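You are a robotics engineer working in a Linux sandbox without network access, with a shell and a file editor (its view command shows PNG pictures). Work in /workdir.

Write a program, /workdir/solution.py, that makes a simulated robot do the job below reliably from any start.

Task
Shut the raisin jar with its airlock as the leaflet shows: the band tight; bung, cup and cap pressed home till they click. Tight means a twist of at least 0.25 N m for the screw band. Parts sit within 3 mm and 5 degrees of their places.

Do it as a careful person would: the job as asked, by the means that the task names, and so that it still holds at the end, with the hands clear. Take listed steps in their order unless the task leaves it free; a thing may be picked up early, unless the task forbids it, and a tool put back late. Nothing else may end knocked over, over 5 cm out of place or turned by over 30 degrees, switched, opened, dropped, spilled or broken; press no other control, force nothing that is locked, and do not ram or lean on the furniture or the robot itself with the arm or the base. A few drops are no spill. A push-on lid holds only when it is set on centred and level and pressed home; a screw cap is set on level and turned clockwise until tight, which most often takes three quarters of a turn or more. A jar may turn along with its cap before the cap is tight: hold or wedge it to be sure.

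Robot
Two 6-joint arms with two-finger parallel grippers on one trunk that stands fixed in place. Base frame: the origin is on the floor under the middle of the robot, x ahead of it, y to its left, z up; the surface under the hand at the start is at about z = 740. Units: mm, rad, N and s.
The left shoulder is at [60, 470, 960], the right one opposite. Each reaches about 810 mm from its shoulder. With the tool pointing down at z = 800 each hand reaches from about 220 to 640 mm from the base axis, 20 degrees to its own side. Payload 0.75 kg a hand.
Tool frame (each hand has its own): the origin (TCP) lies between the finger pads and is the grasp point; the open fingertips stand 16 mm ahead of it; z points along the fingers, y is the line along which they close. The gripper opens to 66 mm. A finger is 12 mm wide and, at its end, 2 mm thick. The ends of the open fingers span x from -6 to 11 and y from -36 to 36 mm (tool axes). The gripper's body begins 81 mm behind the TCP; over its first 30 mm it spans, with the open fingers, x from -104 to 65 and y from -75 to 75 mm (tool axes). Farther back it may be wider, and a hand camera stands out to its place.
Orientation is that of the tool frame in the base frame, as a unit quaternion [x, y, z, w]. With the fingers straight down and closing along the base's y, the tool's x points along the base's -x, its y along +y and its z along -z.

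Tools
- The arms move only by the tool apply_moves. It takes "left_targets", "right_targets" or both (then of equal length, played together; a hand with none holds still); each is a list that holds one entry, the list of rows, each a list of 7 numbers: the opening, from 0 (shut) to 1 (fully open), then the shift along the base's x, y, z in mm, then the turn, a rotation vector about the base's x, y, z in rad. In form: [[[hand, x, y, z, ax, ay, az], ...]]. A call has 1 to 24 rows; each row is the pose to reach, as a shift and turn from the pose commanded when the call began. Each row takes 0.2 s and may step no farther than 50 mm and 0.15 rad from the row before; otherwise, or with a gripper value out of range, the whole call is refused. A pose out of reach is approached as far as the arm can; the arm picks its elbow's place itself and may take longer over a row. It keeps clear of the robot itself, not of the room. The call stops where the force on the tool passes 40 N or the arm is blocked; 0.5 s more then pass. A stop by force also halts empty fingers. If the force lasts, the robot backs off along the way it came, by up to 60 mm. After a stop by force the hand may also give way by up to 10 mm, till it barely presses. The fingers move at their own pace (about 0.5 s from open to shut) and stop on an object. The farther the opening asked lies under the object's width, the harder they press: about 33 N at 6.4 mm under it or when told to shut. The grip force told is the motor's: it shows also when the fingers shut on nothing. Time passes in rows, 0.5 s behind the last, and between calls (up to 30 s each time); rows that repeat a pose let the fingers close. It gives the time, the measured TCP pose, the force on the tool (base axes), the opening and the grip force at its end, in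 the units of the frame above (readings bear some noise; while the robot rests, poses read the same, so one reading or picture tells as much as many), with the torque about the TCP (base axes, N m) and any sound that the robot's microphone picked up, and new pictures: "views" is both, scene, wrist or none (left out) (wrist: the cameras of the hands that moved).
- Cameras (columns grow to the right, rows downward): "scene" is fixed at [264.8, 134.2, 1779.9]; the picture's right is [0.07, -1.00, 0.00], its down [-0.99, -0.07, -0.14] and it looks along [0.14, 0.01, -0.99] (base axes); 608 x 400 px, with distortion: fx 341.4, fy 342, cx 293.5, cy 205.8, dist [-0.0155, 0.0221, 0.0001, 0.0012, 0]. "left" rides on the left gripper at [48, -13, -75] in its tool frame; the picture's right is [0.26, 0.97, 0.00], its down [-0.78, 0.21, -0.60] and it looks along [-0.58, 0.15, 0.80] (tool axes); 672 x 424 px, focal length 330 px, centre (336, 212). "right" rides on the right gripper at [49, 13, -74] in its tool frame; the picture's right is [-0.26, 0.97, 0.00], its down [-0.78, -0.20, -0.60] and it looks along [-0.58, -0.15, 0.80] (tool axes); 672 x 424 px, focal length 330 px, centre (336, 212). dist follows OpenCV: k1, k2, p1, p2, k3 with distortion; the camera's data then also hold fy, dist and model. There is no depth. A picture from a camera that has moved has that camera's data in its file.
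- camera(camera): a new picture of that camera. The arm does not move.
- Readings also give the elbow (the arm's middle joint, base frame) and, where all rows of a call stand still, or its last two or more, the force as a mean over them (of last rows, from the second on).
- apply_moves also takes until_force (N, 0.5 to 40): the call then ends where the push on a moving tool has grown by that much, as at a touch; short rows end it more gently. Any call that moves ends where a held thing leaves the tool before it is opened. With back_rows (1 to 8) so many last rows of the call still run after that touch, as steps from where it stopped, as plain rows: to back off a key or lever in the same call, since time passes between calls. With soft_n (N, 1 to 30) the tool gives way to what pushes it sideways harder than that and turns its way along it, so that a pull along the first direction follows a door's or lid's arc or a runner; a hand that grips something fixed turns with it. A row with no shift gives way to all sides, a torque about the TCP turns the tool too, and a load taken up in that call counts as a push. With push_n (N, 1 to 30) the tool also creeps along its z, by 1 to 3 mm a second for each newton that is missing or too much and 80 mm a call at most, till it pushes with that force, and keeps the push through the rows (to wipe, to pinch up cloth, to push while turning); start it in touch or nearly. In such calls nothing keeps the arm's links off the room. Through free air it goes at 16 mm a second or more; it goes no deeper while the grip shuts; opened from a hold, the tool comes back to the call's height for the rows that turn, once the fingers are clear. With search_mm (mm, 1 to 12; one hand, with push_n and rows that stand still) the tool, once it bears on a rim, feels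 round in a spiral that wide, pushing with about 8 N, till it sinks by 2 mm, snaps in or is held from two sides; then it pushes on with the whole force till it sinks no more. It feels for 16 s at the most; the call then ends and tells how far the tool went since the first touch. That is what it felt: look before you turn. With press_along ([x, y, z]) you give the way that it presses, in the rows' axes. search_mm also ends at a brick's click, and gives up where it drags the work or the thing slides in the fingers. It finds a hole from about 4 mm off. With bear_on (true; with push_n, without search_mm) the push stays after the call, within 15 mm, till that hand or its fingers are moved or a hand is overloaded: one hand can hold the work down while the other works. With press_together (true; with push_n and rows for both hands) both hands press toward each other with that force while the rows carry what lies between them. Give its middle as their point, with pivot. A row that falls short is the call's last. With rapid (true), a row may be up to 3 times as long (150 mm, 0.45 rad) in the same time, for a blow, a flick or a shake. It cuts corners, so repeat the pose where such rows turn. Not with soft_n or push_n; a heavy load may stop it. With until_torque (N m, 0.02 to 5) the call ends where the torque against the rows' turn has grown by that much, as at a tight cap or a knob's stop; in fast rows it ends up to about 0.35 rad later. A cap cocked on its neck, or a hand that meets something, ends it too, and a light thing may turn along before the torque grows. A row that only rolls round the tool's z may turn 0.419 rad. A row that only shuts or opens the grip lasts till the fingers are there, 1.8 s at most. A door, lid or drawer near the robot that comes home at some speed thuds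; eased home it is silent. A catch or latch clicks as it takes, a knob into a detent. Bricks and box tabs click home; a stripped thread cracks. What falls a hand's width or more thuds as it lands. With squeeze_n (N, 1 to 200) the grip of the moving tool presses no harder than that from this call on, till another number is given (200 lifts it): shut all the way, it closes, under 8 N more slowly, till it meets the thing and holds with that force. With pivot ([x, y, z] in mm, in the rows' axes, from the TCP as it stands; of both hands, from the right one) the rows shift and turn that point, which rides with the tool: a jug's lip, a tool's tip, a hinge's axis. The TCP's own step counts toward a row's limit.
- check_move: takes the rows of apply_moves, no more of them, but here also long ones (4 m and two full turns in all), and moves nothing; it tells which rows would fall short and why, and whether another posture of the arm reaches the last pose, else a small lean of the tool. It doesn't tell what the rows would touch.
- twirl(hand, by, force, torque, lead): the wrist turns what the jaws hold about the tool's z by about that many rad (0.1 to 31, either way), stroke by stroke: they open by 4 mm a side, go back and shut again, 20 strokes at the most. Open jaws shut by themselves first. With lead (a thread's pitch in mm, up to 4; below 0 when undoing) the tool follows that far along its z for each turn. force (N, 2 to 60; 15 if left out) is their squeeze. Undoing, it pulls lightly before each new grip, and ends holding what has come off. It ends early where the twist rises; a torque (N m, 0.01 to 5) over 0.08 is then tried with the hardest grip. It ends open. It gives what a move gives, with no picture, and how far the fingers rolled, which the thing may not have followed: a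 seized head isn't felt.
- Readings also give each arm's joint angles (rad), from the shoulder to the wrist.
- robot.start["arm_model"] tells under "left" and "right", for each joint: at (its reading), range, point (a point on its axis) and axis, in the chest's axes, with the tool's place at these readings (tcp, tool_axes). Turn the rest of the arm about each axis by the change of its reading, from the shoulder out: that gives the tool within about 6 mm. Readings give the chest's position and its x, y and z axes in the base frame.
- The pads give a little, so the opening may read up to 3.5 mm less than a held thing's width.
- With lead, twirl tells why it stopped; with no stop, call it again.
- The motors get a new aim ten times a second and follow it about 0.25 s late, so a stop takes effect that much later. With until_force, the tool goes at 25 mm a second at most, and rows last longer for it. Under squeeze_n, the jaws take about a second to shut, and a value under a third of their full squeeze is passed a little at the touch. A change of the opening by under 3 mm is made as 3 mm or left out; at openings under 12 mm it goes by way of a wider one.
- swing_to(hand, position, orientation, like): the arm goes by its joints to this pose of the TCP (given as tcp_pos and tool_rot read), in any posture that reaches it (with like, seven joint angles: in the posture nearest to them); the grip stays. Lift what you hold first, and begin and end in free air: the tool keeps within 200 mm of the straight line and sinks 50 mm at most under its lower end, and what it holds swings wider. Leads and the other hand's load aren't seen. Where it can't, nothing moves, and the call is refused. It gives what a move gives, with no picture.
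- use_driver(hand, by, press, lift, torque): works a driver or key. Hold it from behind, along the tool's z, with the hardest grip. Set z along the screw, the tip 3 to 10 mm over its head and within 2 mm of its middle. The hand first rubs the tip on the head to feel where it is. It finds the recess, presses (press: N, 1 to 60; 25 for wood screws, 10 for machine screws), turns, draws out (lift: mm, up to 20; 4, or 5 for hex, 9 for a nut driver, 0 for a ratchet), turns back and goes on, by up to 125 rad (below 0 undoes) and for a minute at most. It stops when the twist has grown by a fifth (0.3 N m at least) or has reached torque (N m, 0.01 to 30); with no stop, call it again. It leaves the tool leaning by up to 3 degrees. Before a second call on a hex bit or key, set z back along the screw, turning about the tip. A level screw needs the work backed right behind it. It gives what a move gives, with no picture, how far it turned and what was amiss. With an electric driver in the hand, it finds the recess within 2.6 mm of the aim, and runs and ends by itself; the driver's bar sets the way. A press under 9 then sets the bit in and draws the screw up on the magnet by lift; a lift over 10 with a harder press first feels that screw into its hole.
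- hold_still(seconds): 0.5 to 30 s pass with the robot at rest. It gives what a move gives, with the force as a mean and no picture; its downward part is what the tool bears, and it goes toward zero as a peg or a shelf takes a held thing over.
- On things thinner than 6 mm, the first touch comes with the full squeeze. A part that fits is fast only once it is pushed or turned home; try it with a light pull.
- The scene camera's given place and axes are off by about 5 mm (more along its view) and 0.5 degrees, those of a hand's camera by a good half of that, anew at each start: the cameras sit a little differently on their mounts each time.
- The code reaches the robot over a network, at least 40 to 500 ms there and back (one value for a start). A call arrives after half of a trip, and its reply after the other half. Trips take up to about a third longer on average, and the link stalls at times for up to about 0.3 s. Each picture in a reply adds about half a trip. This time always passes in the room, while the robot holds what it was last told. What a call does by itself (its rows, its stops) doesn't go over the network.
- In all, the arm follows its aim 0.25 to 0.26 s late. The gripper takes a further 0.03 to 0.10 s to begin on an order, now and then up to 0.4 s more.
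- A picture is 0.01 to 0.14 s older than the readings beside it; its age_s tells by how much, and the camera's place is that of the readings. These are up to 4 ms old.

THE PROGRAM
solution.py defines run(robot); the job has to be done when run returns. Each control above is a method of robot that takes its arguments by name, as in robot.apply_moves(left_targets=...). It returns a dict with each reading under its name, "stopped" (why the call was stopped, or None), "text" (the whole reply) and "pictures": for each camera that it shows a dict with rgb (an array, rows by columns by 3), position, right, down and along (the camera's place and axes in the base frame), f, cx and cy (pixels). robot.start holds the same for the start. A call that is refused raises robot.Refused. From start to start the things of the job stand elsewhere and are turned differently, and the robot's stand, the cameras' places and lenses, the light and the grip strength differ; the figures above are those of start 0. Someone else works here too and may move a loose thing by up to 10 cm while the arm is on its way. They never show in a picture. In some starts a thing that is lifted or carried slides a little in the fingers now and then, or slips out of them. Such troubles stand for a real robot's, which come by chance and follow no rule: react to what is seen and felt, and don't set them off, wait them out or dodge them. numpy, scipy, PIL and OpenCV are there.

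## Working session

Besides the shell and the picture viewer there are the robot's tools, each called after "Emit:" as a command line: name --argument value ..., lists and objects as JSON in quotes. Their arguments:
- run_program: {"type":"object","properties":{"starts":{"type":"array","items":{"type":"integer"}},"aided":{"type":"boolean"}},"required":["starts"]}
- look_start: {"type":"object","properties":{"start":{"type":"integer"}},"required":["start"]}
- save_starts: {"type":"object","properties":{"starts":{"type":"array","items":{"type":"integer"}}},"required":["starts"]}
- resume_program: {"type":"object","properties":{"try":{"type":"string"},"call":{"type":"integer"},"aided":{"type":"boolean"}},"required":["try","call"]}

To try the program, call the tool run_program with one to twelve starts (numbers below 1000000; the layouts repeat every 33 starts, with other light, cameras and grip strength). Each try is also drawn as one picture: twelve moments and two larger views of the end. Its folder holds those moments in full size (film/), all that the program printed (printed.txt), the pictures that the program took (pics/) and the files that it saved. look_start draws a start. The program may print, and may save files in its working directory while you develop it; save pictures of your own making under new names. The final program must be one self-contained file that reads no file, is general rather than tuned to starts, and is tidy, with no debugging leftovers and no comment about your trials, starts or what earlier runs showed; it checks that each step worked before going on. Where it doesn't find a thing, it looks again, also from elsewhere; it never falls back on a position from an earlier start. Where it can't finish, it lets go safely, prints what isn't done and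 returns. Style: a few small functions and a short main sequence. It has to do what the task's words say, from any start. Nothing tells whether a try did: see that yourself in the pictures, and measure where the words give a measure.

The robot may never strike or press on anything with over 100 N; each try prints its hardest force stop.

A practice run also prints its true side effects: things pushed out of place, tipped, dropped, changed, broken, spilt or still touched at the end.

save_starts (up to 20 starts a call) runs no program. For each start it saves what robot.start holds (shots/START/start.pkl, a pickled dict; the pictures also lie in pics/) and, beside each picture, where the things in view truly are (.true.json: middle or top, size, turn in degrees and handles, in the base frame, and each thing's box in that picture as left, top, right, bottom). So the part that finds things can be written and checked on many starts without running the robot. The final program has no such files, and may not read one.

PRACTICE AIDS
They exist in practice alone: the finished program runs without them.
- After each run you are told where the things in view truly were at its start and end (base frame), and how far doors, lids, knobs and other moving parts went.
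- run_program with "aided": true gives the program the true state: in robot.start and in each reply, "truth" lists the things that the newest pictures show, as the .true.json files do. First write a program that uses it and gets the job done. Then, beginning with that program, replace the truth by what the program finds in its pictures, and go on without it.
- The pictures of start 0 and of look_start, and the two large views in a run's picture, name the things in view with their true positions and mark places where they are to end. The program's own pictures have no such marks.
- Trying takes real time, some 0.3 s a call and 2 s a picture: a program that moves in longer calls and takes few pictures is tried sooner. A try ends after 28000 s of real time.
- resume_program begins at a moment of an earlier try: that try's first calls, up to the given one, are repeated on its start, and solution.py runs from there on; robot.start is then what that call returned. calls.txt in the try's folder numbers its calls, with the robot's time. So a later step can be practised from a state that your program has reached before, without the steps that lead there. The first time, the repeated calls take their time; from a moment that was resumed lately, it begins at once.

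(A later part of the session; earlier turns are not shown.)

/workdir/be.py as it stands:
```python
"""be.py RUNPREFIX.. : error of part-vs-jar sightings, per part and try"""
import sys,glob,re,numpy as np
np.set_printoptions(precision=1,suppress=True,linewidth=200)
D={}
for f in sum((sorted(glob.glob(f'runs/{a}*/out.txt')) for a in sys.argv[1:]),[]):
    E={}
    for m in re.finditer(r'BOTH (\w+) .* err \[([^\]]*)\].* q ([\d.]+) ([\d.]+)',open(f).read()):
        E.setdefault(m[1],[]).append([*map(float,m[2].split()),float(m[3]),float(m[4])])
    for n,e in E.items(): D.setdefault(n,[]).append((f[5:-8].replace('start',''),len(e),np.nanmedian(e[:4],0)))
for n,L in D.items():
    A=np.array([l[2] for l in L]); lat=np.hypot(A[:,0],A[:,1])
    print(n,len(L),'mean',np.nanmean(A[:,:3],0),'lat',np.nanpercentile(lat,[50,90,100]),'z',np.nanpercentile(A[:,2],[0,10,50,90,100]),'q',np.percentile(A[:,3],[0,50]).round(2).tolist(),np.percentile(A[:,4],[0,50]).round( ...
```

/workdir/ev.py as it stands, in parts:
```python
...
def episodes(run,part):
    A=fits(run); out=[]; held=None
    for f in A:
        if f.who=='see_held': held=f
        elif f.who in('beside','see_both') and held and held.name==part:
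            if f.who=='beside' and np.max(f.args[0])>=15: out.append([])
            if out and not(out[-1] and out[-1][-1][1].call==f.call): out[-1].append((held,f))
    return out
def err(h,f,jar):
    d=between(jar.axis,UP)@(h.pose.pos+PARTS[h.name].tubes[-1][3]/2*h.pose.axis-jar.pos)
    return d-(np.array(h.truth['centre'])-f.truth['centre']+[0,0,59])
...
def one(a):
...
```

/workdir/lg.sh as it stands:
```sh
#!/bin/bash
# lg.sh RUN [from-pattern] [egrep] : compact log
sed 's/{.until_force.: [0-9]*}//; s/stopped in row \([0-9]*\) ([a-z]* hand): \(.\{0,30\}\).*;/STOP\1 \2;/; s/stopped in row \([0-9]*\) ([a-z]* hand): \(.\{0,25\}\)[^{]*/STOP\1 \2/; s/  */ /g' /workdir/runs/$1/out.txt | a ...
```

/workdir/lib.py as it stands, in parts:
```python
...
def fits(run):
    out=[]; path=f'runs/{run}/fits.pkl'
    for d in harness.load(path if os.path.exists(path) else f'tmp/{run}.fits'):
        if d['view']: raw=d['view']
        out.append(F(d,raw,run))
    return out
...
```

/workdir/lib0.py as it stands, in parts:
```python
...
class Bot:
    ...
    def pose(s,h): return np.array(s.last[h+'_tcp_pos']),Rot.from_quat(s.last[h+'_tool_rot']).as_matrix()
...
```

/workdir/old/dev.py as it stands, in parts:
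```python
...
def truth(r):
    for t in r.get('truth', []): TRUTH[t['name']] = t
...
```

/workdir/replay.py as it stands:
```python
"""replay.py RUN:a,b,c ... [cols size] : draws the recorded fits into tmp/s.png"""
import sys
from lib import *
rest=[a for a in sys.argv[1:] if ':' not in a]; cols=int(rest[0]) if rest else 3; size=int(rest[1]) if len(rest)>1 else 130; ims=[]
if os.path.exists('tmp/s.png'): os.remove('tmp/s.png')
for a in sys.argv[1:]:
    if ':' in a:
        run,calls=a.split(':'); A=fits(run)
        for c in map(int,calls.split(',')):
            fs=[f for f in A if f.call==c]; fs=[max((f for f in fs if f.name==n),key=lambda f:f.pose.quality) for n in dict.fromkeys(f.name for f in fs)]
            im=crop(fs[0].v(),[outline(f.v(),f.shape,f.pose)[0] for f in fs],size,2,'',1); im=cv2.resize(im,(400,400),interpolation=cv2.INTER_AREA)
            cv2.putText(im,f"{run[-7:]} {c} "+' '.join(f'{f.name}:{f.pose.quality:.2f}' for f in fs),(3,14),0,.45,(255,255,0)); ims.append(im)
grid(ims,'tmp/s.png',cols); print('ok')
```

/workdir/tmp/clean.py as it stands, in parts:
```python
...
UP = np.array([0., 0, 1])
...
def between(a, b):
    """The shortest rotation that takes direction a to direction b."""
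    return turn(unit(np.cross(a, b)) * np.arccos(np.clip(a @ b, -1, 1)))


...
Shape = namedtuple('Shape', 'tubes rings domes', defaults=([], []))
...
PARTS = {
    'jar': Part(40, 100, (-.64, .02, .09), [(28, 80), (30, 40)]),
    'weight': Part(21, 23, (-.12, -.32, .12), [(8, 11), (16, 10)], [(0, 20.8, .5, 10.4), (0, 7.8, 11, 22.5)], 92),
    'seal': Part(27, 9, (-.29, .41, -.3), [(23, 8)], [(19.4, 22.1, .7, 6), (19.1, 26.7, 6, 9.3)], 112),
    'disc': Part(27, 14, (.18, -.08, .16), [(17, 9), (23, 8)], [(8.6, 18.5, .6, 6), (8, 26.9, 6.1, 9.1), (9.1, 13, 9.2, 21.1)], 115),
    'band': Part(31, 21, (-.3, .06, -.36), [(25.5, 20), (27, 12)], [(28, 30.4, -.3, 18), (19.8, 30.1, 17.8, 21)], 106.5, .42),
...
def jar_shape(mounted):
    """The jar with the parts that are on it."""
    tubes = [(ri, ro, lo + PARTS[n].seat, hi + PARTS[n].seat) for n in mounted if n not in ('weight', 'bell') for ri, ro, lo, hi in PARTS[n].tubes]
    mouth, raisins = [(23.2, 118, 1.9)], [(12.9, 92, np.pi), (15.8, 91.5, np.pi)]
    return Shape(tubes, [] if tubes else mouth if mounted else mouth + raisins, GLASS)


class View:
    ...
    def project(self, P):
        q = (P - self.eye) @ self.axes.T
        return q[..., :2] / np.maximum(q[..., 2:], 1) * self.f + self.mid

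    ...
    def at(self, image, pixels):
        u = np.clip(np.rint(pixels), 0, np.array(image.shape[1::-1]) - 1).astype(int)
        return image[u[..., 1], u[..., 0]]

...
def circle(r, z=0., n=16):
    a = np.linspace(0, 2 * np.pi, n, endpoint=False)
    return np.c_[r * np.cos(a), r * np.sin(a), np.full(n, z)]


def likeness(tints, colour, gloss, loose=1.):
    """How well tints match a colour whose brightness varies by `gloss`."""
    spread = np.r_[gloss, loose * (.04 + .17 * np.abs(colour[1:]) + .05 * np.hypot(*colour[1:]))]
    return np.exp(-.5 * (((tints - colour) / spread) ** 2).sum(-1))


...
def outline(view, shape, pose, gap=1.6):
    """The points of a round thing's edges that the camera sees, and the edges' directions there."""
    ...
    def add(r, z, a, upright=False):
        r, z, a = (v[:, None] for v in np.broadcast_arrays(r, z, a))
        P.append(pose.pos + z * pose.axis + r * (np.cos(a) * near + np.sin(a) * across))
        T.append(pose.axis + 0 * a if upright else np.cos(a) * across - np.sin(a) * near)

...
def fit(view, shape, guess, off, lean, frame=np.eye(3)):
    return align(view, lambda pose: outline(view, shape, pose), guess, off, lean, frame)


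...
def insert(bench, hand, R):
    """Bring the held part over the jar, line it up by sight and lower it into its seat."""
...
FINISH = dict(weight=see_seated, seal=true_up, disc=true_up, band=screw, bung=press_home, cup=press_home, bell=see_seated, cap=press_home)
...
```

```bash
cd /workdir && W=200 ./lg.sh 026_start64 "PICK cup" "PICK|SETBACK|ADV|fit cup r4|settle|SET_" | head -24; W=200 ./lg.sh 026_start64 . "PICK|SETBACK|ADV|DOWN|site|BOTH|SET_" | head -40; W=200 ./lg.sh 026_start49 "PICK cap" "PICK|SETBACK|ADV|fit cap r4|settle|SET_" | head -8
```

```text
[535] PICK cup 13 right q [0.53, 1.38, 0.57, 0.59, 0.51, -1.99] tilt 46 yz -38 skew -15
[539] settle err [-0.2 0.1 0.9] 0.1deg
[541] settle err [-0.1 -0.6 -2. ] 0.3deg
[542] fit cup r4 [643.8 -33.1 751.5] d [ 1.5 -0.2 0.8] ax [0.71, -0.7, 0.03] q0.41 <cup 673,-64 z740-772 yaw135 tilt90>
[544] settle err [-2.8 -1.8 -4.9] 0.8deg
[545] fit cup r4 [643.4 -33. 751.4] d [-0.4 0.1 -0.1] ax [0.71, -0.7, 0.03] q0.41 <cup 673,-64 z740-772 yaw135 tilt90>
[547] settle err [-0.5 0.5 0.6] 0.2deg
[548] fit cup r4 [643.9 -33.1 751.2] d [ 0.4 -0.1 -0.2] ax [0.71, -0.7, 0.03] q0.41 <cup 673,-64 z740-772 yaw135 tilt90>
[553] ADV reach_for by [ 10.6 14.4 -18.9] left 6.1 at [639.7 -53.1 763.5]
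[553] SETBACK the fingers met something by the cup
[557] SET_ASIDE cup
[557] PICK cup 13 right q [0.58, 1.37, 0.57, 0.23, 0.47, 1.25] tilt 43 yz 39 skew -0
[561] settle err [0.4 0.2 1.3] 0.5deg
[563] settle err [ 0.3 -0.1 -0.7] 0.3deg
[564] fit cup r4 [648.2 -30.6 754.3] d [ 0.3 -0.3 0.7] ax [0.71, -0.7, 0.01] q0.37 <cup 677,-61 z736-776 yaw42 tilt91>
[568] ADV reach_for by [ 11.7 12. -18.1] left 7.4 at [645.3 -54.9 763.8]
[568] SETBACK the fingers met something by the cup
[572] SET_ASIDE cup
[572] PICK cup 13 right q [0.58, 1.38, 0.55, 0.22, 0.48, 1.26] tilt 43 yz 39 skew -0
[576] settle err [ 0.3 -0.3 -1.1] 0.3deg
[579] settle err [-0.3 -0.2 1.4] 0.4deg
[580] fit cup r4 [648.1 -30.5 754.4] d [ 0.2 -0.3 0.2] ax [0.71, -0.7, 0.01] q0.39 <cup 677,-61 z736-776 yaw42 tilt91>
[584] ADV reach_for by [ 11.9 11.9 -20.7] left 8.4 at [645.5 -54.3 762.9]
[584] SETBACK the fingers met something by the cup
[5] site [599. 261. 740.] -> [500. 280. 740.] left []
[5] PICK jar 111 left q [-0.37, 1.16, 0.47, 0.0, 1.51, -0.11] tilt 0 yz 0 skew 0
[18] ADV reach_for by [ -0.4 -0.8 -11.9] left 0.0 at [601.7 272.5 859.2]
[26] ADV lower by [ -0.7 -2.6 -49.9] left 46.8 at [501.5 295.4 874.8]
[31] site [506. 294. 740.] -> [506. 294. 740.] None []
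[32] PICK weight 16 left q [-0.73, 1.28, 0.58, -0.02, 1.0, 0.06] tilt 16 yz 0 skew 0
[46] ADV reach_for by [ -0.8 -1.7 -11.1] left 0.0 at [541.5 51.5 772.3]
[54] BOTH weight rel [ -0.5 -1.5 138.1] true [ -5. -1. 130.] err [4.4 1.1 8.1] tilt 0.7/1 q 0.40 0.23 z 889.7
[58] BOTH weight rel [ -2.6 0.8 137.8] true [ -4. 2. 130.] err [ 1.7 -0.6 7.8] tilt 0.2/2 q 0.42 0.20 z 889.4
[62] BOTH weight rel [ -0.1 1. 136.4] true [ -2. 2. 129.] err [ 2.1 -0.3 7.4] tilt 0.1/1 q 0.42 0.24 z 888.2
[65] BOTH weight rel [ 0.2 -0. 136.7] true [ -2. 1. 130.] err [ 2.4 -0.2 6.7] tilt 0.3/2 q 0.42 0.23 z 888.9
[72] ADV insert by [ -1.6 -2.9 -40.4] left 14.7 at [505.6 311.5 862.8]
[73] BOTH weight rel [ 1.8 0.3 110.9] true [ -1. 1. 104.] err [2.9 0.3 6.9] tilt 0.5/0 q 0.40 0.21 z 862.8
[83] DOWN weight tilt 1.2 q0.42 z96.0 <weight 507,307 z832-855 yaw151 tilt0> <jar 507,306 z740-858 yaw152 tilt0>
[86] PICK seal 4.5 left q [-0.48, 1.31, 0.64, -0.04, 0.63, 0.08] tilt 32 yz 0 skew 0
[99] ADV reach_for by [-1.1 -0.1 -9.2] left 4.8 at [678.6 170. 762.3]
[99] SETBACK the fingers met something by the seal
[103] PICK seal 4.5 left q [-0.58, 1.33, 0.6, 0.43, 0.78, -0.82] tilt 32 yz 0 skew 0
[121] ADV reach_for by [ -0.5 -1.1 -12.7] left 0.0 at [662.4 172.1 757.9]
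[133] BOTH seal rel [ -7.5 1.2 128.6] true [ -3. 1. 122.] err [-4.4 -1.1 6.6] tilt 0.2/3 q 0.47 0.22 z 877.1
[137] BOTH seal rel [ -3.1 1.4 128.7] true [ 4. 1. 124.] err [-7. -1.7 4.7] tilt 0.2/3 q 0.46 0.26 z 878.5
[141] BOTH seal rel [ 0.8 1.7 129.1] true [ 7. 1. 125.] err [-6.2 -1.1 4.1] tilt 0.1/3 q 0.46 0.29 z 879.7
[143] BOTH seal rel [ 1.5 0.8 127.9] true [ 7. 0. 124.] err [-5.5 -0.8 3.9] tilt 0.1/3 q 0.49 0.30 z 879.1
[145] ADV insert by [ -2.5 -2. -18.1] left 18.1 at [520.9 334.1 878.2]
[146] BOTH seal rel [ 2.5 0.8 126.3] true [ 7. 0. 123.] err [-4.6 -0.5 3.3] tilt 1.3/2 q 0.44 0.30 z 877.8
[156] DOWN seal tilt 14.2 q0.55 z123.3 <seal 512,306 z849-874 yaw-101 tilt15> <jar 507,306 z740-858 yaw151 tilt0>
[162] ADV reach_for by [ -0.9 -3.1 -24.7] left 0.0 at [513.6 307.1 869.3]
[173] DOWN seal tilt 12.3 q0.61 z123.3 <seal 512,306 z849-873 yaw-102 tilt13> <jar 507,306 z740-858 yaw151 tilt0>
[181] ADV reach_for by [ -1. -2. -25.3] left 0.0 at [513. 306.6 868.6]
[192] DOWN seal tilt 12.0 q0.65 z123.2 <seal 511,306 z850-872 yaw-103 tilt11> <jar 508,306 z740-858 yaw151 tilt0>
[199] ADV reach_for by [ -1.7 -2. -25.4] left 0.0 at [513.3 306.5 869.7]
[210] DOWN seal tilt 12.2 q0.70 z123.2 <seal 512,306 z850-872 yaw-103 tilt11> <jar 508,306 z740-858 yaw151 tilt0>
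[217] ADV reach_for by [ -1.4 -1.9 -25.4] left 0.0 at [513.3 306.3 870.3]
[225] SETBACK the seal does not lie level
[233] DOWN seal tilt 12.4 q0.70 z122.6 <seal 512,306 z850-872 yaw-103 tilt11> <jar 508,306 z740-858 yaw151 tilt0>
[240] ADV reach_for by [ -1.5 -2.4 -24.4] left 0.0 at [513.1 306.5 869.2]
[251] DOWN seal tilt 0.8 q0.34 z122.5 <seal 512,306 z850-871 yaw-103 tilt11> <jar 508,306 z740-858 yaw151 tilt0>
[254] PICK disc 15 left q [-0.66, 0.88, 1.35, -0.0, 0.91, 0.12] tilt 0 yz 0 skew 0
[263] ADV reach_for by [ 0.3 -0.7 -12.1] left 0.0 at [435.2 188.8 769.2]
[273] BOTH disc rel [ -1. -1.5 139.5] true [ -1. -3. 139.] err [-0.5 1.4 0.5] tilt 0.8/1 q 0.38 0.36 z 896.8
[644] PICK cap 6 left q [-1.27, 0.95, 1.29, 0.34, 0.78, -1.23] tilt 16 yz 0 skew 0
[648] settle err [ 0.9 -0.6 0.3] 0.4deg
[651] settle err [-2.4 -6.1 9.2] 1.3deg
[652] fit cap r4 [250. -17.7 742.9] d [ 0.8 0.6 -0.5] ax [-1.9 0.5] q0.52 <cap 254,-7 z740-752 yaw118 tilt0>
[654] settle err [-1.9 -5.8 10.5] 1.5deg
[655] fit cap r4 [250.2 -17.6 742.8] d [ 0.3 0.1 -0.1] ax [-1.9 0.5] q0.54 <cap 254,-7 z740-752 yaw118 tilt0>
[657] settle err [-1.2 -4.8 9.2] 1.4deg
[658] fit cap r4 [249.9 -17.5 742.8] d [-0.3 0.2 -0. ] ax [-2. 0.5] q0.54 <cap 254,-7 z740-752 yaw118 tilt0>
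```

```bash
cd /workdir && cat ev.py lib.py; cat tmp/var.py | head -30; python be.py 02 | head -30; ls runs | tail -50 | tr '\n' ' '
```

```text
"""ev.py PART RUNPREFIX.. : re-track the jar over the recorded insert episodes"""
import sys,glob
from lib import *
from multiprocessing import Pool
def episodes(run,part):
    A=fits(run); out=[]; held=None
    for f in A:
        if f.who=='see_held': held=f
        elif f.who in('beside','see_both') and held and held.name==part:
            if f.who=='beside' and np.max(f.args[0])>=15: out.append([])
            if out and not(out[-1] and out[-1][-1][1].call==f.call): out[-1].append((held,f))
    return out
def err(h,f,jar):
    d=between(jar.axis,UP)@(h.pose.pos+PARTS[h.name].tubes[-1][3]/2*h.pose.axis-jar.pos)
    return d-(np.array(h.truth['centre'])-f.truth['centre']+[0,0,59])
def old(ep,mounted): return [f.pose for h,f in ep]
exec(open('tmp/var.py').read())
def one(a):
    run,part=a; mounted=list(ENTER)[:list(ENTER).index(part)]; res=[]
    for ep in episodes(run,part):
        ep=ep[:6]; k=[i for i,(h,f) in enumerate(ep) if f.who=='see_both' and f.truth and h.truth]
        if k:
            r=[]
            for V in VARS:
                J=V(ep,mounted); e=np.array([err(*ep[i],J[i]) for i in k]); r.append([np.hypot(*e[:,:2].T).mean(),e[:,2].mean(),np.mean([J[i].quality for i in k]),J[0].quality])
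            res.append((run,r))
    return res
if __name__=='__main__':
    runs=[f[5:-9] for a in sys.argv[2:] for f in sorted(glob.glob(f'runs/{a}*/fits.pkl'))]
    for part in sys.argv[1].split(','):
        with Pool(2) as p: R=sum(p.map(one,[(r,part) for r in runs],1),[])
        A=np.array([r for _,r in R])
        for j,V in enumerate(VARS):
            print(part,len(A),V.__name__,'lat',np.percentile(A[:,j,0],[50,90,100]),'z',np.percentile(A[:,j,1],[0,10,50,90,100]),'q',np.percentile(A[:,j,2],[0,50]).round(2).tolist(),'q0',np.percentile(A[:,j,3],[0,50]).round(2).tolist(),[R[i][0] for i in np.argsort(-A[:,j,0])[:2]],flush=True)
import pickle,os,harness,numpy as np,cv2
from vis import grid
exec(open('/workdir/tmp/clean.py').read())
np.set_printoptions(precision=1,suppress=True,linewidth=200)
class F:
    """one recorded fit"""
    def __init__(s,d,raw,run):
        s.__dict__.update(d); s.raw=raw; s.run=run; s.pose=Pose(*s.pose); s.guess=Pose(*s.guess); s.shape=Shape(*s.shape)
    def v(s):
        v=View.__new__(View); v.__dict__.update(s.raw); v.rgb=cv2.imdecode(v.rgb,1); v.open=cv2.imdecode(v.open,0)
        v.log=cv2.GaussianBlur(np.log(v.rgb.astype(np.float32)+20),(0,0),.8); v.solids=[(t,Pose(*p)) for t,p in s.solids]; return v
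def fits(run):
    out=[]; path=f'runs/{run}/fits.pkl'
    for d in harness.load(path if os.path.exists(path) else f'tmp/{run}.fits'):
        if d['view']: raw=d['view']
        out.append(F(d,raw,run))
    return out
def draw(v,Ps,sc=2):
    im=cv2.resize(v.rgb,None,fx=sc,fy=sc,interpolation=cv2.INTER_CUBIC)
    for k,Pt in enumerate(Ps):
        for q in (v.project(Pt)+.5)*sc-.5: cv2.circle(im,tuple(np.int32(q*16)),18,[(255,0,255),(0,255,255),(0,255,0)][k%3],-1,cv2.LINE_AA,4)
    return im
def crop(v,Ps,size=110,sc=3,label='',aspect=.7):
    im=draw(v,Ps,sc); c=np.clip(v.project(np.vstack(Ps)).mean(0),0,[671,423])*sc; c=c.astype(int); s=int(size*sc); w=int(s*aspect)
    im=cv2.copyMakeBorder(im,s,s,s,s,0)[c[1]:c[1]+2*s,c[0]+s-w:c[0]+s+w][::-1,::-1].copy(); cv2.putText(im,label,(3,14),0,.5,(255,255,0)); return im
SK={'024_start0':-3.9,'024_start130':3.8,'024_start3':1.8,'024_start5':-4.2,'024_start6':-4.3,'025_start34':2.3,'025_start35':2.6,'025_start37':-4.2,'025_start40':0.1,'025_start41':-.6,'025_start42':-5.3,'025_start44':-1.4,'025_start45':-1.3,'025_start46':1,'025_start48':-3.8,'025_start64':3.4}
def track(ep,shape,tight,first=None):
    jar=ep[0][1].guess; out=[]; at=None; sk=np.radians(SK[ep[0][1].run])
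    for h,f in ep:
        v=f.v()
        if at is None: off,lean=(15,15,6),.04
        else:
            jar=jar._replace(pos=jar.pos-sk*np.cross(UP,h.pose.pos-at))
            off,lean=(tight,.005) if f.who=='see_both' else (4,.025)
        if off: jar=fit(v,shape if f.who=='see_both' or first is None else first,jar,off,lean)
        at=h.pose.pos; out.append(jar)
    return out
W=[(ri,ro,lo+92,hi+92) for ri,ro,lo,hi in PARTS['weight'].tubes]
def g0(ep,m): return track(ep,jar_shape(m),0)
def g1(ep,m): return track(ep,jar_shape(m),1)
def wg0(ep,m): return track(ep,jar_shape(m)._replace(tubes=W),0)
def w0(ep,m): return track(ep,Shape(W),0)
def w1(ep,m): return track(ep,Shape(W),1)
def w2(ep,m): return track(ep,Shape(W),2)
VARS=[old,g0,g1,wg0,w0,w1,w2]
weight 36 mean [-0.9 -0.   1.5] lat [1.  2.5 4.1] z [-2.3 -0.6  0.8  5.2  7.6] q [0.26, 0.41] [0.22, 0.34] looks [3. 5. 5.] worst ['026_52', '026_54']
seal 35 mean [-0.3 -0.5  1. ] lat [1.7 5.5 6.1] z [-8.1 -3.   0.6  5.8  7.8] q [0.24, 0.46] [0.18, 0.36] looks [ 4.  31.8 55. ] worst ['025_37', '026_64']
disc 32 mean [-0.2 -0.2 -0.2] lat [ 0.8  1.5 10.1] z [-6.4 -1.  -0.2  1.3  4.4] q [0.34, 0.42] [0.14, 0.39] looks [ 3.  5. 16.] worst ['025_37', '026_43']
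band 32 mean [-0.4  0.2  0.3] lat [1.4 2.1 4. ] z [-4.4 -2.3  0.5  2.   3.7] q [0.3, 0.4] [0.16, 0.35] looks [ 4.  12.6 18. ] worst ['023_6', '024_130']
bung 29 mean [ 0.5 -0.2 -1.1] lat [1.2 1.9 2.5] z [-5.6 -3.1 -1.1  0.6  1.1] q [0.17, 0.38] [0.23, 0.28] looks [ 3.   5.4 17. ] worst ['024_130', '026_43']
cup 14 mean [-0.5 -0.3  0. ] lat [0.7 2.1 5.3] z [-3.3 -1.9  0.1  1.3  2.4] q [0.2, 0.41] [0.32, 0.36] looks [3.  7.7 9. ] worst ['025_48', '023_5']
bell 13 mean [ 0.3 -0.2 -0.8] lat [1.2 1.8 2.7] z [-4.5 -2.3 -0.7  0.9  2.1] q [0.27, 0.56] [0.25, 0.35] looks [3.  3.8 4. ] worst ['025_35', '025_48']
cap 13 mean [-0.  -0.3  0.1] lat [1.  1.6 2. ] z [-2.6 -1.3  0.1  1.1  3.1] q [0.39, 0.67] [0.32, 0.38] looks [ 3.   5.8 15. ] worst ['026_54', '025_35']
016_start6 017_start0 017_start6 018_start0 018_start3 018_start5 018_start6 019_start3 020_start3 021_start0 021_start3 021_start5 021_start6 022_start0 023_start0 023_start3 023_start5 023_start6 024_start0 024_start101 024_start130 024_start3 024_start5 024_start6 025_start34 025_start35 025_start37 025_start40 025_start41 025_start42 025_start44 025_start45 025_start46 025_start47 025_start48 025_start64 026_start41 026_start42 026_start43 026_start45 026_start49 026_start50 026_start51 026_start52 026_start53 026_start54 026_start55 026_start64 027_start53 028_start53 
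```

```bash
cd /workdir && cat > tmp/var.py <<'E'
W=Shape([(ri,ro,lo+92,hi+92) for ri,ro,lo,hi in PARTS['weight'].tubes])
def track(ep,one):
    jar=ep[0][1].guess; out=[]; k=0
    for i,(h,f) in enumerate(ep):
        v=f.v()
        if f.who=='see_both': off=3. if k else 6.5; off,lean=(off,off,off/4+1.25),.012; k+=1
        else: off,lean=((15,15,6),.04) if i==0 else (4,.025)
        jar=one(v,jar,off,lean); out.append(jar)
    return out
S=jar_shape(['weight'])
def plain(ep,m): return track(ep,lambda v,j,off,lean:fit(v,S,j,off,lean))
def wonly(ep,m): return track(ep,lambda v,j,off,lean:fit(v,W,j,off,lean))
def both(ep,m): return track(ep,lambda v,j,off,lean:fit(v,S._replace(tubes=W.tubes),j,off,lean))
def pin(v,j,off,lean):
    w=fit(v,W,j,np.maximum(off,4),lean)
    return fit(v,S,w,(2,2,.6),.01)
def pinned(ep,m): return track(ep,pin)
def pin2(v,j,off,lean):
    w=fit(v,S._replace(tubes=W.tubes),j,off,lean)
    return fit(v,S,w,(2,2,.6),.01)
def pinned2(ep,m): return track(ep,pin2)
VARS=[old,plain,wonly,both,pinned,pinned2]
E
time python ev.py seal 024 025 026
```

```text
seal 29 old lat [2.  4.7 6. ] z [-8.1 -2.8  0.9  5.9  7.7] q [0.21, 0.35] q0 [0.29, 0.38] ['025_start37', '026_start64']
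seal 29 plain lat [1.9 4.6 6. ] z [-7.3 -2.5  0.9  5.9 10.1] q [0.23, 0.35] q0 [0.29, 0.38] ['025_start64', '026_start64']
seal 29 wonly lat [ 2.2  4.  14.4] z [-10.6  -6.1  -1.    3.7   4.7] q [0.19, 0.35] q0 [0.31, 0.44] ['026_start42', '026_start43']
seal 29 both lat [2.6 6.2 8.3] z [-7.5 -5.6  1.1  5.9  7.5] q [0.17, 0.29] q0 [0.24, 0.31] ['026_start64', '024_start130']
seal 29 pinned lat [ 1.3  2.8 13.6] z [-8.2 -3.6 -0.9  0.3  0.9] q [0.13, 0.32] q0 [0.2, 0.28] ['026_start42', '025_start40']
seal 29 pinned2 lat [2.2 3.7 7.6] z [-9.1 -5.4  0.8  6.   7.9] q [0.21, 0.34] q0 [0.24, 0.32] ['025_start37', '026_start64']
real	1m30.032s
user	2m45.736s
sys	0m7.021s
```

```bash
cd /workdir && cat > tmp/v8.py <<'E'
import sys; sys.path.insert(0,'/workdir'); sys.argv=['x']
from ev import *
for run in ('026_start42','025_start40','025_start37','026_start64'):
    ep=episodes(run,'seal')[0][:6]; jar=ep[0][1].guess; k=0
    for i,(h,f) in enumerate(ep):
        v=f.v()
        if f.who=='see_both': off=3. if k else 6.5; off,lean=(off,off,off/4+1.25),.012; k+=1
        else: off,lean=((15,15,6),.04) if i==0 else (4,.025)
        w=fit(v,W,jar,np.maximum(off,4),lean); jar=fit(v,S,w,(2,2,.6),.01)
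        print(run[-2:],f.call,f.who,'w',err(h,f,w),f'{w.quality:.2f}',len(outline(v,W,w)[0]),'j',err(h,f,jar),f'{jar.quality:.2f}','old',err(h,f,f.pose),f'{f.pose.quality:.2f}', 'held q %.2f'%h.pose.quality)
E
python tmp/v8.py
```

```text
42 89 beside w [ 6.2  1.8 -3.5] 0.38 165 j [ 6.5  2.1 -3.5] 0.26 old [5.5 0.4 4.1] 0.30 held q 0.44
42 91 beside w [ 6.6  1.8 -3.1] 0.35 150 j [ 7.1  1.5 -3. ] 0.19 old [5.1 4.6 1.9] 0.33 held q 0.43
42 94 see_both w [14.2  0.3 -1.2] 0.20 73 j [14.4  0.1 -1.2] 0.11 old [ 3.2 -0.2  2.4] 0.26 held q 0.50
42 96 see_both w [12.9 -1.1 -2.1] 0.18 64 j [12.6 -1.  -2.1] 0.14 old [0.1 1.1 1.9] 0.24 held q 0.49
42 99 see_both w [13.  -4.  -1.9] 0.19 64 j [12.9 -3.6 -1.9] 0.13 old [-0.8  0.1  2.1] 0.35 held q 0.50
42 103 see_both w [13.3 -3.7 -2.3] 0.22 55 j [13.4 -3.6 -2.3] 0.13 old [-2.4 -0.4  2.3] 0.34 held q 0.48
40 151 beside w [ 2.1 -4.8 -4.9] 0.38 173 j [ 3.6 -2.8 -4.8] 0.24 old [-0.8 -3.  -2.1] 0.33 held q 0.25
40 153 beside w [ 1.5 -4.2 -5.1] 0.39 171 j [ 3.  -2.3 -5. ] 0.29 old [-1.6 -2.5 -2.3] 0.33 held q 0.28
40 157 see_both w [ 1.  -3.1 -4.4] 0.35 94 j [ 2.1 -2.8 -4.2] 0.32 old [-1.2 -0.2 -1.6] 0.38 held q 0.27
40 160 see_both w [ 1.4 -3.4 -5.3] 0.34 97 j [ 1.6 -1.7 -5.4] 0.22 old [-0.7 -0.6 -2.4] 0.37 held q 0.28
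40 162 see_both w [ 2.6 -3.2 -5.6] 0.31 122 j [ 3.1 -3.5 -5.4] 0.22 old [ 0.8 -0.2 -2. ] 0.31 held q 0.31
37 81 beside w [-5.2  2.4 -4.6] 0.31 182 j [-4.5  2.4 -4.4] 0.28 old [-5.9  2.4 -1.6] 0.37 held q 0.17
37 85 see_both w [ -3.9  -2.7 -10.3] 0.19 98 j [ -4.3  -2.4 -10.3] 0.11 old [-5.3  2.3 -8.2] 0.22 held q 0.22
37 89 see_both w [-2.5 -1.9 -9.4] 0.22 87 j [-1.9 -2.4 -9.4] 0.12 old [-4.5  3.  -8.2] 0.22 held q 0.23
37 93 see_both w [ 0.9 -1.9 -7.2] 0.36 76 j [ 2.6 -0.8 -7.3] 0.29 old [-5.7  2.8 -7.9] 0.22 held q 0.27
37 95 see_both w [ 0.9 -0.8 -5.9] 0.28 96 j [ 2.1 -0.1 -5.8] 0.25 old [-5.7  3.4 -8.1] 0.17 held q 0.25
64 127 beside w [ 6.4 -1.9 -0.9] 0.35 161 j [ 7.4  0.2 -0.8] 0.30 old [ 2.6 -2.   0.4] 0.36 held q 0.44
64 129 beside w [ 5.4 -3.1 -1.5] 0.38 171 j [ 6.4 -2.5 -1.3] 0.19 old [ 1.2 -1.9  1.8] 0.29 held q 0.47
64 133 see_both w [ 2.9 -2.2  4.5] 0.21 83 j [ 3.4 -2.5  4.5] 0.16 old [-4.5  0.2  6.6] 0.22 held q 0.47
64 137 see_both w [-1.  -0.9 -0.5] 0.29 77 j [-0.1 -0.4 -0.3] 0.39 old [-7.1  0.4  4.7] 0.26 held q 0.46
64 141 see_both w [ 0.1 -1.  -0.6] 0.31 57 j [ 0.5 -0.3 -0.5] 0.42 old [-6.2  0.7  4.1] 0.29 held q 0.46
64 143 see_both w [-0.6 -1.  -0.4] 0.32 65 j [ 0.3 -0.5 -0.1] 0.38 old [-5.5  0.8  3.9] 0.30 held q 0.49
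```

```bash
cd /workdir && cat >> tmp/var.py <<'E'
def two(v,j,off,lean): return max(fit(v,S,j,off,lean),pin(v,j,off,lean),key=lambda p:p.quality)
def best2(ep,m): return track(ep,two)
def wide(ep,m): S=jar_shape(m); return track(ep,lambda v,j,off,lean:fit(v,S,j,np.maximum(off,(6,6,4)),lean))
def wide2(ep,m): S=jar_shape(m); return track(ep,lambda v,j,off,lean:fit(v,S,j,np.maximum(off,(8,8,6)),max(lean,.02)))
def bestw(ep,m): return track(ep,lambda v,j,off,lean:two(v,j,np.maximum(off,(6,6,4)),lean))
VARS=[best2,wide,wide2,bestw]
E
time python ev.py seal 024 025 026; echo "VARS=[old,wide,wide2]" >> tmp/var.py; time python ev.py weight,disc,band,bung,cup,bell,cap 024 025 026
```

```text
seal 29 best2 lat [1.8 4.6 6. ] z [-7.3 -2.5  0.8  5.  10.1] q [0.23, 0.36] q0 [0.29, 0.38] ['025_start64', '026_start64']
seal 29 wide lat [1.9 3.6 4. ] z [-5.4 -2.5  0.8  3.3  6.1] q [0.24, 0.38] q0 [0.29, 0.38] ['026_start42', '026_start51']
seal 29 wide2 lat [1.5 3.1 4.1] z [-5.  -3.2  0.4  2.8  5.9] q [0.28, 0.38] q0 [0.29, 0.38] ['026_start45', '026_start53']
seal 29 bestw lat [1.5 3.3 4.9] z [-5.4 -2.5  0.1  3.2  6.1] q [0.28, 0.38] q0 [0.29, 0.38] ['024_start130', '026_start51']
weight 28 old lat [1.1 2.8 4.3] z [-0.8 -0.4  1.   5.5  7.4] q [0.22, 0.34] q0 [0.3, 0.4] ['026_start54', '026_start52']
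weight 28 wide lat [1.1 2.3 4.2] z [-0.8 -0.2  0.5  2.1  4.1] q [0.27, 0.36] q0 [0.3, 0.4] ['026_start54', '026_start55']
weight 28 wide2 lat [0.9 2.7 4.6] z [-0.9 -0.3  0.7  1.7  4.9] q [0.29, 0.38] q0 [0.3, 0.4] ['026_start54', '026_start64']
disc 27 old lat [0.9 1.8 9.9] z [-6.3 -1.1 -0.   1.5  4.5] q [0.14, 0.35] q0 [0.26, 0.46] ['025_start37', '026_start43']
disc 27 wide lat [0.9 1.2 1.7] z [-1.2 -0.9 -0.2  0.7  2.7] q [0.32, 0.4] q0 [0.26, 0.46] ['026_start43', '024_start5']
disc 27 wide2 lat [0.9 1.2 1.5] z [-2.4 -0.8 -0.3  0.   0.5] q [0.34, 0.41] q0 [0.26, 0.46] ['026_start43', '024_start5']
band 27 old lat [1.6 2.  2.6] z [-3.9 -1.1  0.4  1.8  3.5] q [0.28, 0.35] q0 [0.3, 0.41] ['024_start130', '026_start49']
band 27 wide lat [1.4 2.  2.5] z [-5.  -0.5  0.5  0.8  3. ] q [0.31, 0.37] q0 [0.3, 0.41] ['026_start43', '025_start48']
band 27 wide2 lat [1.4 2.  2.2] z [-4.6 -0.4  0.4  0.8  2.8] q [0.31, 0.39] q0 [0.3, 0.41] ['024_start6', '026_start49']
bung 24 old lat [1.2 1.9 2.5] z [-5.8 -2.8 -0.7  0.7  1.2] q [0.22, 0.28] q0 [0.27, 0.31] ['024_start130', '026_start50']
bung 24 wide lat [1.1 1.8 2.5] z [-5.6 -2.5 -0.5  0.9  1.6] q [0.26, 0.29] q0 [0.27, 0.31] ['024_start130', '026_start50']
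bung 24 wide2 lat [1.1 1.7 2.4] z [-5.5 -2.6 -0.6  1.1  2. ] q [0.27, 0.31] q0 [0.27, 0.31] ['024_start130', '026_start53']
cup 13 old lat [0.7 2.  5.2] z [-3.3 -2.   0.1  0.9  2.4] q [0.32, 0.37] q0 [0.34, 0.39] ['025_start48', '025_start35']
cup 13 wide lat [0.7 2.  5.2] z [-3.1 -2.2  0.1  1.   2.4] q [0.33, 0.37] q0 [0.34, 0.39] ['025_start48', '025_start35']
cup 13 wide2 lat [0.9 1.9 5.2] z [-3.2 -1.   0.2  1.1  2.4] q [0.33, 0.38] q0 [0.34, 0.39] ['025_start48', '026_start45']
bell 13 old lat [1.2 1.8 2.9] z [-3.7 -2.3 -0.6  1.   2.2] q [0.25, 0.35] q0 [0.29, 0.36] ['025_start35', '026_start49']
bell 13 wide lat [1.  1.7 1.7] z [-1.9 -1.6 -0.8  0.7  0.8] q [0.32, 0.38] q0 [0.29, 0.36] ['025_start48', '026_start54']
bell 13 wide2 lat [1.  1.6 1.7] z [-1.8 -1.3 -0.5  0.5  0.9] q [0.34, 0.38] q0 [0.29, 0.36] ['025_start48', '026_start51']
cap 13 old lat [1.2 1.7 2. ] z [-1.9 -1.2  0.3  1.   2.5] q [0.3, 0.37] q0 [0.27, 0.36] ['026_start54', '025_start35']
cap 13 wide lat [1.2 1.9 2.3] z [-0.7 -0.2  0.4  1.2  2.2] q [0.34, 0.38] q0 [0.27, 0.36] ['026_start50', '026_start54']
cap 13 wide2 lat [1.3 2.2 3. ] z [-0.2 -0.   0.5  1.5  2.2] q [0.36, 0.41] q0 [0.27, 0.36] ['026_start49', '026_start50']
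real	1m42.225s
user	3m9.433s
sys	0m6.051s

real	4m55.216s
user	9m14.138s
sys	0m10.901s
```

```bash
cd /workdir && cat >> tmp/var.py <<'E'
def wide3(ep,m): S=jar_shape(m); return track(ep,lambda v,j,off,lean:fit(v,S,j,np.maximum(off,(12,12,9)),max(lean,.03)))
def wide4(ep,m): S=jar_shape(m); return track(ep,lambda v,j,off,lean:fit(v,S,j,np.maximum(off,(10,10,10)),max(lean,.015)))
VARS=[wide3,wide4]
E
time python ev.py seal,weight,bung,cap 024 025 026; W=200 ./lg.sh 026_start52 "PICK cap" "PICK|SETBACK|fit cap r1[25]|BOTH|DOWN|survey" | head -22;  W=200 ./lg.sh 026_start55 "SCREW" "PICK|SETBACK|fit band r1[25]|BOTH|DOWN|survey" | head -12
```

```text
seal 29 wide3 lat [1.3 3.2 4. ] z [-3.9 -2.2  0.6  2.7  5.1] q [0.29, 0.41] q0 [0.3, 0.38] ['025_start64', '026_start43']
seal 29 wide4 lat [1.5 2.9 4.1] z [-4.7 -2.6  0.4  2.9  5. ] q [0.27, 0.4] q0 [0.31, 0.39] ['026_start45', '025_start37']
weight 28 wide3 lat [0.8 1.5 4. ] z [-0.7 -0.3  0.7  1.2  4.1] q [0.3, 0.39] q0 [0.31, 0.4] ['026_start54', '026_start64']
weight 28 wide4 lat [0.9 2.  3.9] z [-0.8 -0.3  0.7  1.7  5.8] q [0.29, 0.37] q0 [0.31, 0.4] ['026_start54', '026_start64']
bung 24 wide3 lat [1.  1.7 2.3] z [-5.5 -2.6 -0.5  0.6  1.1] q [0.27, 0.32] q0 [0.27, 0.31] ['026_start53', '024_start130']
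bung 24 wide4 lat [1.  1.8 2.7] z [-5.6 -2.3 -0.5  0.7  1.2] q [0.26, 0.3] q0 [0.27, 0.31] ['024_start130', '026_start53']
cap 13 wide3 lat [ 1.3  3.  20.5] z [-5.5  0.   0.5  1.2  2.1] q [0.17, 0.39] q0 [0.28, 0.36] ['026_start50', '026_start49']
cap 13 wide4 lat [ 1.2  2.7 24.1] z [-10.4  -0.3   0.4   1.1   2.2] q [0.15, 0.39] q0 [0.27, 0.36] ['026_start50', '026_start49']
[593] PICK cap 6 right q [0.61, 1.23, 0.75, 0.25, 0.79, -0.58] tilt 24 yz 0 skew 0
[598] fit cap r15 [584.6 -67.1 745.6] d [19. 7.3 6.4] ax [ 1.9 -3.1] q0.67 <cap 580,-65 z740-752 yaw51 tilt0>
[614] BOTH cap rel [ -5.3 0.7 219.4] true [ -4. 2. 217.] err [-1.8 0.1 2.4] tilt 0.2/0 q 0.65 0.46 z 971.6
[617] BOTH cap rel [ 0.4 0.4 220. ] true [ 2. 2. 218.] err [-2.3 0.1 2. ] tilt 0.0/0 q 0.64 0.43 z 972.5
[623] BOTH cap rel [ 1.7 1.2 211.1] true [ 1. 1. 207.] err [ 0.6 -0.4 4.1] tilt 0.5/15 q 0.14 0.46 z 961.2
[627] BOTH cap rel [ 0.5 -0.4 220.8] true [ 0. 0. 217.] err [ 0. -0.6 3.8] tilt 0.2/14 q 0.14 0.43 z 971.1
[633] BOTH cap rel [ 1.1 0.7 205. ] true [ 0. 1. 205.] err [ 0.5 -1. 0. ] tilt 3.1/6 q 0.24 0.48 z 958.7
[638] survey jar:0.47(14) block:0.52(18) <jar 408,-86 z740-858 yaw173 tilt0> <bell 407,-84 z913-943 yaw91 tilt0> <cap 409,-86 z939-951 yaw37 tilt0>
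[643] fit cap r15 [387.4 -97.6 930.6] d [-10.1 -2.1 -7.9] ax [ 2.8 -2.4] q0.45 <cap 409,-86 z939-951 yaw37 tilt0>
[643] SETBACK the cap is not to be seen on the jar
[646] survey jar:0.47(14) block:0.53(18) <jar 408,-86 z740-858 yaw173 tilt0> <bell 407,-84 z913-943 yaw91 tilt0> <cap 409,-86 z939-951 yaw37 tilt0>
[651] fit cap r15 [387.5 -97.7 930.4] d [-10. -2.3 -8.1] ax [ 2.1 -2.8] q0.42 <cap 409,-86 z939-951 yaw37 tilt0>
[651] SETBACK the cap is not to be seen on the jar
[654] survey jar:0.47(14) cap:0.04(342) block:0.53(18) <jar 408,-86 z740-858 yaw173 tilt0> <cup 409,-85 z871-947 yaw134 tilt0> <bell 407,-84 z913-943 yaw91 tilt0>
[670] PICK cap 6 left q [-0.47, 1.21, 0.79, -0.03, 0.72, 0.07] tilt 24 yz 0 skew 0
[674] fit cap r15 [631.9 186.9 743.9] d [-0. 13.5 2.4] ax [0.7 2.8] q0.34 <cap 409,-86 z939-951 yaw37 tilt0>
[682] SETBACK the fingers missed the cap
[686] survey jar:0.47(14) cap:0.17(334) block:0.54(18) <jar 408,-86 z740-858 yaw173 tilt0> <cup 409,-85 z871-947 yaw134 tilt0> <bell 407,-84 z913-943 yaw91 tilt0>
[702] PICK cap 6 left q [-0.48, 1.29, 0.64, -0.02, 0.8, 0.06] tilt 24 yz 0 skew 0
[707] fit cap r15 [647.8 175.5 755.9] d [ 4. 14.1 12.5] ax [-1.7 3. ] q0.25 <cap 409,-86 z939-951 yaw37 tilt0>
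[718] SETBACK the fingers missed the cap
[722] survey jar:0.47(14) cap:0.16(337) block:0.53(18) <jar 408,-86 z740-858 yaw173 tilt0> <cup 409,-85 z871-947 yaw134 tilt0> <bell 407,-84 z913-943 yaw91 tilt0>
[290] fit band r15 [ 337.3 -104.6 852.2] d [ 9.1 -17. 6.9] ax [ 0.5 -0.2] q0.38 <band 337,-99 z852-873 yaw165 tilt0>
[290] SETBACK the band is not to be seen on the jar
[294] survey jar:0.55(14) bung:0.76(18) cup:0.63(21) bell:0.26(18) cap:0.66(16) block:0.67(15) <jar 337,-99 z740-858 yaw-110 tilt0> <disc 337,-98 z855-876 yaw97 tilt0> <band 337,-99 z852-873 yaw165 ti
[300] fit band r15 [ 337.2 -104.5 852.2] d [ 8.9 -17. 6.9] ax [ 0.5 -0.2] q0.38 <band 337,-99 z852-873 yaw165 tilt0>
[300] SETBACK the band is not to be seen on the jar
[304] survey jar:0.08(395) band:0.21(35) bung:0.73(18) cup:0.62(21) bell:0.26(18) cap:0.67(16) block:0.65(15) <jar 337,-99 z740-858 yaw-110 tilt0> <seal 338,-96 z852-862 yaw-20 tilt0> <disc 337,-98 z8
[320] SETBACK the jar cannot be brought into reach
[321] survey jar:0.32(394) band:0.20(35) bung:0.74(18) cup:0.62(21) bell:0.26(17) cap:0.67(16) block:0.67(15) <jar 337,-99 z740-858 yaw-110 tilt0> <seal 338,-96 z852-862 yaw-20 tilt0> <disc 337,-98 z8
[321] SETBACK the jar cannot be brought into reach
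[322] survey jar:0.40(395) band:0.20(35) bung:0.73(18) cup:0.63(21) bell:0.26(18) cap:0.68(16) block:0.64(15) <jar 337,-99 z740-858 yaw-110 tilt0> <seal 338,-96 z852-862 yaw-20 tilt0> <disc 337,-98 z8
[322] PICK jar 111 left q [-0.59, 1.32, 0.45, 0.14, 0.41, -0.17] tilt 55 yz 0 skew 0
[327] SETBACK the jar is not where it seemed to be
real	4m28.933s
user	8m16.864s
sys	0m13.657s
```

```bash
cd /workdir && cat > tmp/v9.py <<'E'
import sys,glob; sys.path.insert(0,'/workdir')
from lib import *
from multiprocessing import Pool
def one(run):
    out=[]; seen=set()
    for f in fits(run):
        if f.who=='look_down' and f.name!='jar' and f.pose.quality>.3 and f.truth and f.truth['foot_top_z'][0]>800 and (f.name not in seen):
            seen.add(f.name); v=f.v(); ri,ro,_,top=PARTS[f.name].tubes[-1]
            px=v.project(f.pose.pos+circle((ri+ro)/2,top)@between(UP,f.pose.axis).T); o=v.at(v.open,px)>0
            t=np.median(v.at(v.tints,px)[o],0); raw=np.median(v.at(v.rgb,px)[o],0)
            out.append((f.name,run,f.call,t,raw,likeness(v.at(v.tints,px),PARTS[f.name].colour,.6,1.7)[o].mean(),f.pose.quality))
    return out
if __name__=='__main__':
    runs=[f[5:-9] for a in ('024','025','026') for f in sorted(glob.glob(f'runs/{a}*/fits.pkl'))]
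    with Pool(2) as p: R=sum(p.map(one,runs,1),[])
    np.set_printoptions(precision=2)
    for n in FINISH:
        r=[x for x in R if x[0]==n]; T=np.array([x[3] for x in r]); L=np.array([x[5] for x in r])
        print(n,len(r),PARTS[n].colour,'min',T.min(0),'med',np.median(T,0),'max',T.max(0),'like',np.percentile(L,[0,10,50]),'q',np.percentile([x[6] for x in r],[0,10,50]))
        for x in sorted(r,key=lambda x:x[5])[:2]: print('    ',x[1:5])
E
python tmp/v9.py
```

```text
weight 22 (-0.12, -0.32, 0.12) min [-0.32 -0.36  0.09] med [-0.07 -0.34  0.13] max [ 0.03 -0.32  0.14] like [0.92 0.93 0.98] q [0.31 0.32 0.42]
     ('026_start54', 50, array([-0.32, -0.33,  0.09], dtype=float32), array([ 75., 102.,  84.]))
     ('026_start43', 51, array([-0.32, -0.35,  0.13], dtype=float32), array([ 78. , 107.5,  96. ]))
seal 27 (-0.29, 0.41, -0.3) min [-0.55  0.44 -0.44] med [-0.34  0.47 -0.4 ] max [-0.22  0.5  -0.36] like [0.67 0.74 0.82] q [0.34 0.44 0.56]
     ('025_start42', 101, array([-0.54,  0.48, -0.44], dtype=float32), array([184. ,  92.5,  37. ]))
     ('026_start42', 113, array([-0.53,  0.48, -0.42], dtype=float32), array([195. , 100. ,  42.5]))
disc 27 (0.18, -0.08, 0.16) min [ 0.03 -0.1   0.11] med [ 0.28 -0.08  0.17] max [ 0.34 -0.06  0.19] like [0.88 0.95 0.97] q [0.45 0.49 0.54]
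     ('026_start54', 218, array([ 0.03, -0.06,  0.11], dtype=float32), array([153. , 150. , 132.5]))
     ('026_start50', 213, array([ 0.34, -0.09,  0.19], dtype=float32), array([213.5, 211. , 189.5]))
band 25 (-0.3, 0.06, -0.36) min [-0.47 -0.01 -0.42] med [-0.27  0.06 -0.39] max [ 0.04  0.07 -0.16] like [0.46 0.66 0.78] q [0.38 0.38 0.41]
     ('026_start55', 290, array([ 0.04, -0.01, -0.16], dtype=float32), array([136.5, 114. ,  48.5]))
     ('025_start34', 201, array([-0.39,  0.06, -0.4 ], dtype=float32), array([142. , 119. ,  53.5]))
bung 23 (-0.87, -0.07, 0.17) min [-1.11 -0.11  0.2 ] med [-0.89 -0.09  0.23] max [-0.81 -0.08  0.24] like [0.8  0.84 0.87] q [0.34 0.6  0.66]
     ('026_start43', 374, array([-1.11, -0.09,  0.23], dtype=float32), array([36.5, 37.5, 37. ]))
     ('026_start64', 520, array([-0.85, -0.1 ,  0.24], dtype=float32), array([35.5, 35.5, 34.5]))
cup 13 (0.04, -0.125, 0.2) min [-0.11 -0.09  0.12] med [-0.03 -0.09  0.14] max [ 0.   -0.08  0.15] like [0.83 0.83 0.87] q [0.31 0.33 0.39]
     ('026_start45', 423, array([-0.01, -0.08,  0.12], dtype=float32), array([191. , 181.5, 168.5]))
     ('026_start54', 512, array([-0.11, -0.09,  0.15], dtype=float32), array([118. , 117.5, 106.5]))
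bell 11 (-0.28, -0.66, 0.55) min [-0.64 -0.86  0.53] med [-0.36 -0.78  0.57] max [-0.28 -0.67  0.6 ] like [0.78 0.85 0.87] q [0.33 0.34 0.44]
     ('026_start54', 571, array([-0.64, -0.78,  0.56], dtype=float32), array([ 27.,  75., 110.]))
     ('025_start46', 584, array([-0.31, -0.86,  0.57], dtype=float32), array([ 57. , 137.5, 197.5]))
cap 12 (-0.5, 0.78, 0.13) min [-0.77 -0.06  0.12] med [-0.61  0.84  0.14] max [-0.4   0.86  0.17] like [0.26 0.82 0.93] q [0.45 0.57 0.68]
     ('026_start52', 643, array([-0.4 , -0.06,  0.16], dtype=float32), array([144.5, 109. , 106.5]))
     ('024_start3', 482, array([-0.54,  0.59,  0.17], dtype=float32), array([157. ,  60.5,  57. ]))
```

```bash
cd /workdir && python replay.py 026_start52:643,627 026_start55:290 3 150
```

```text
ok
```

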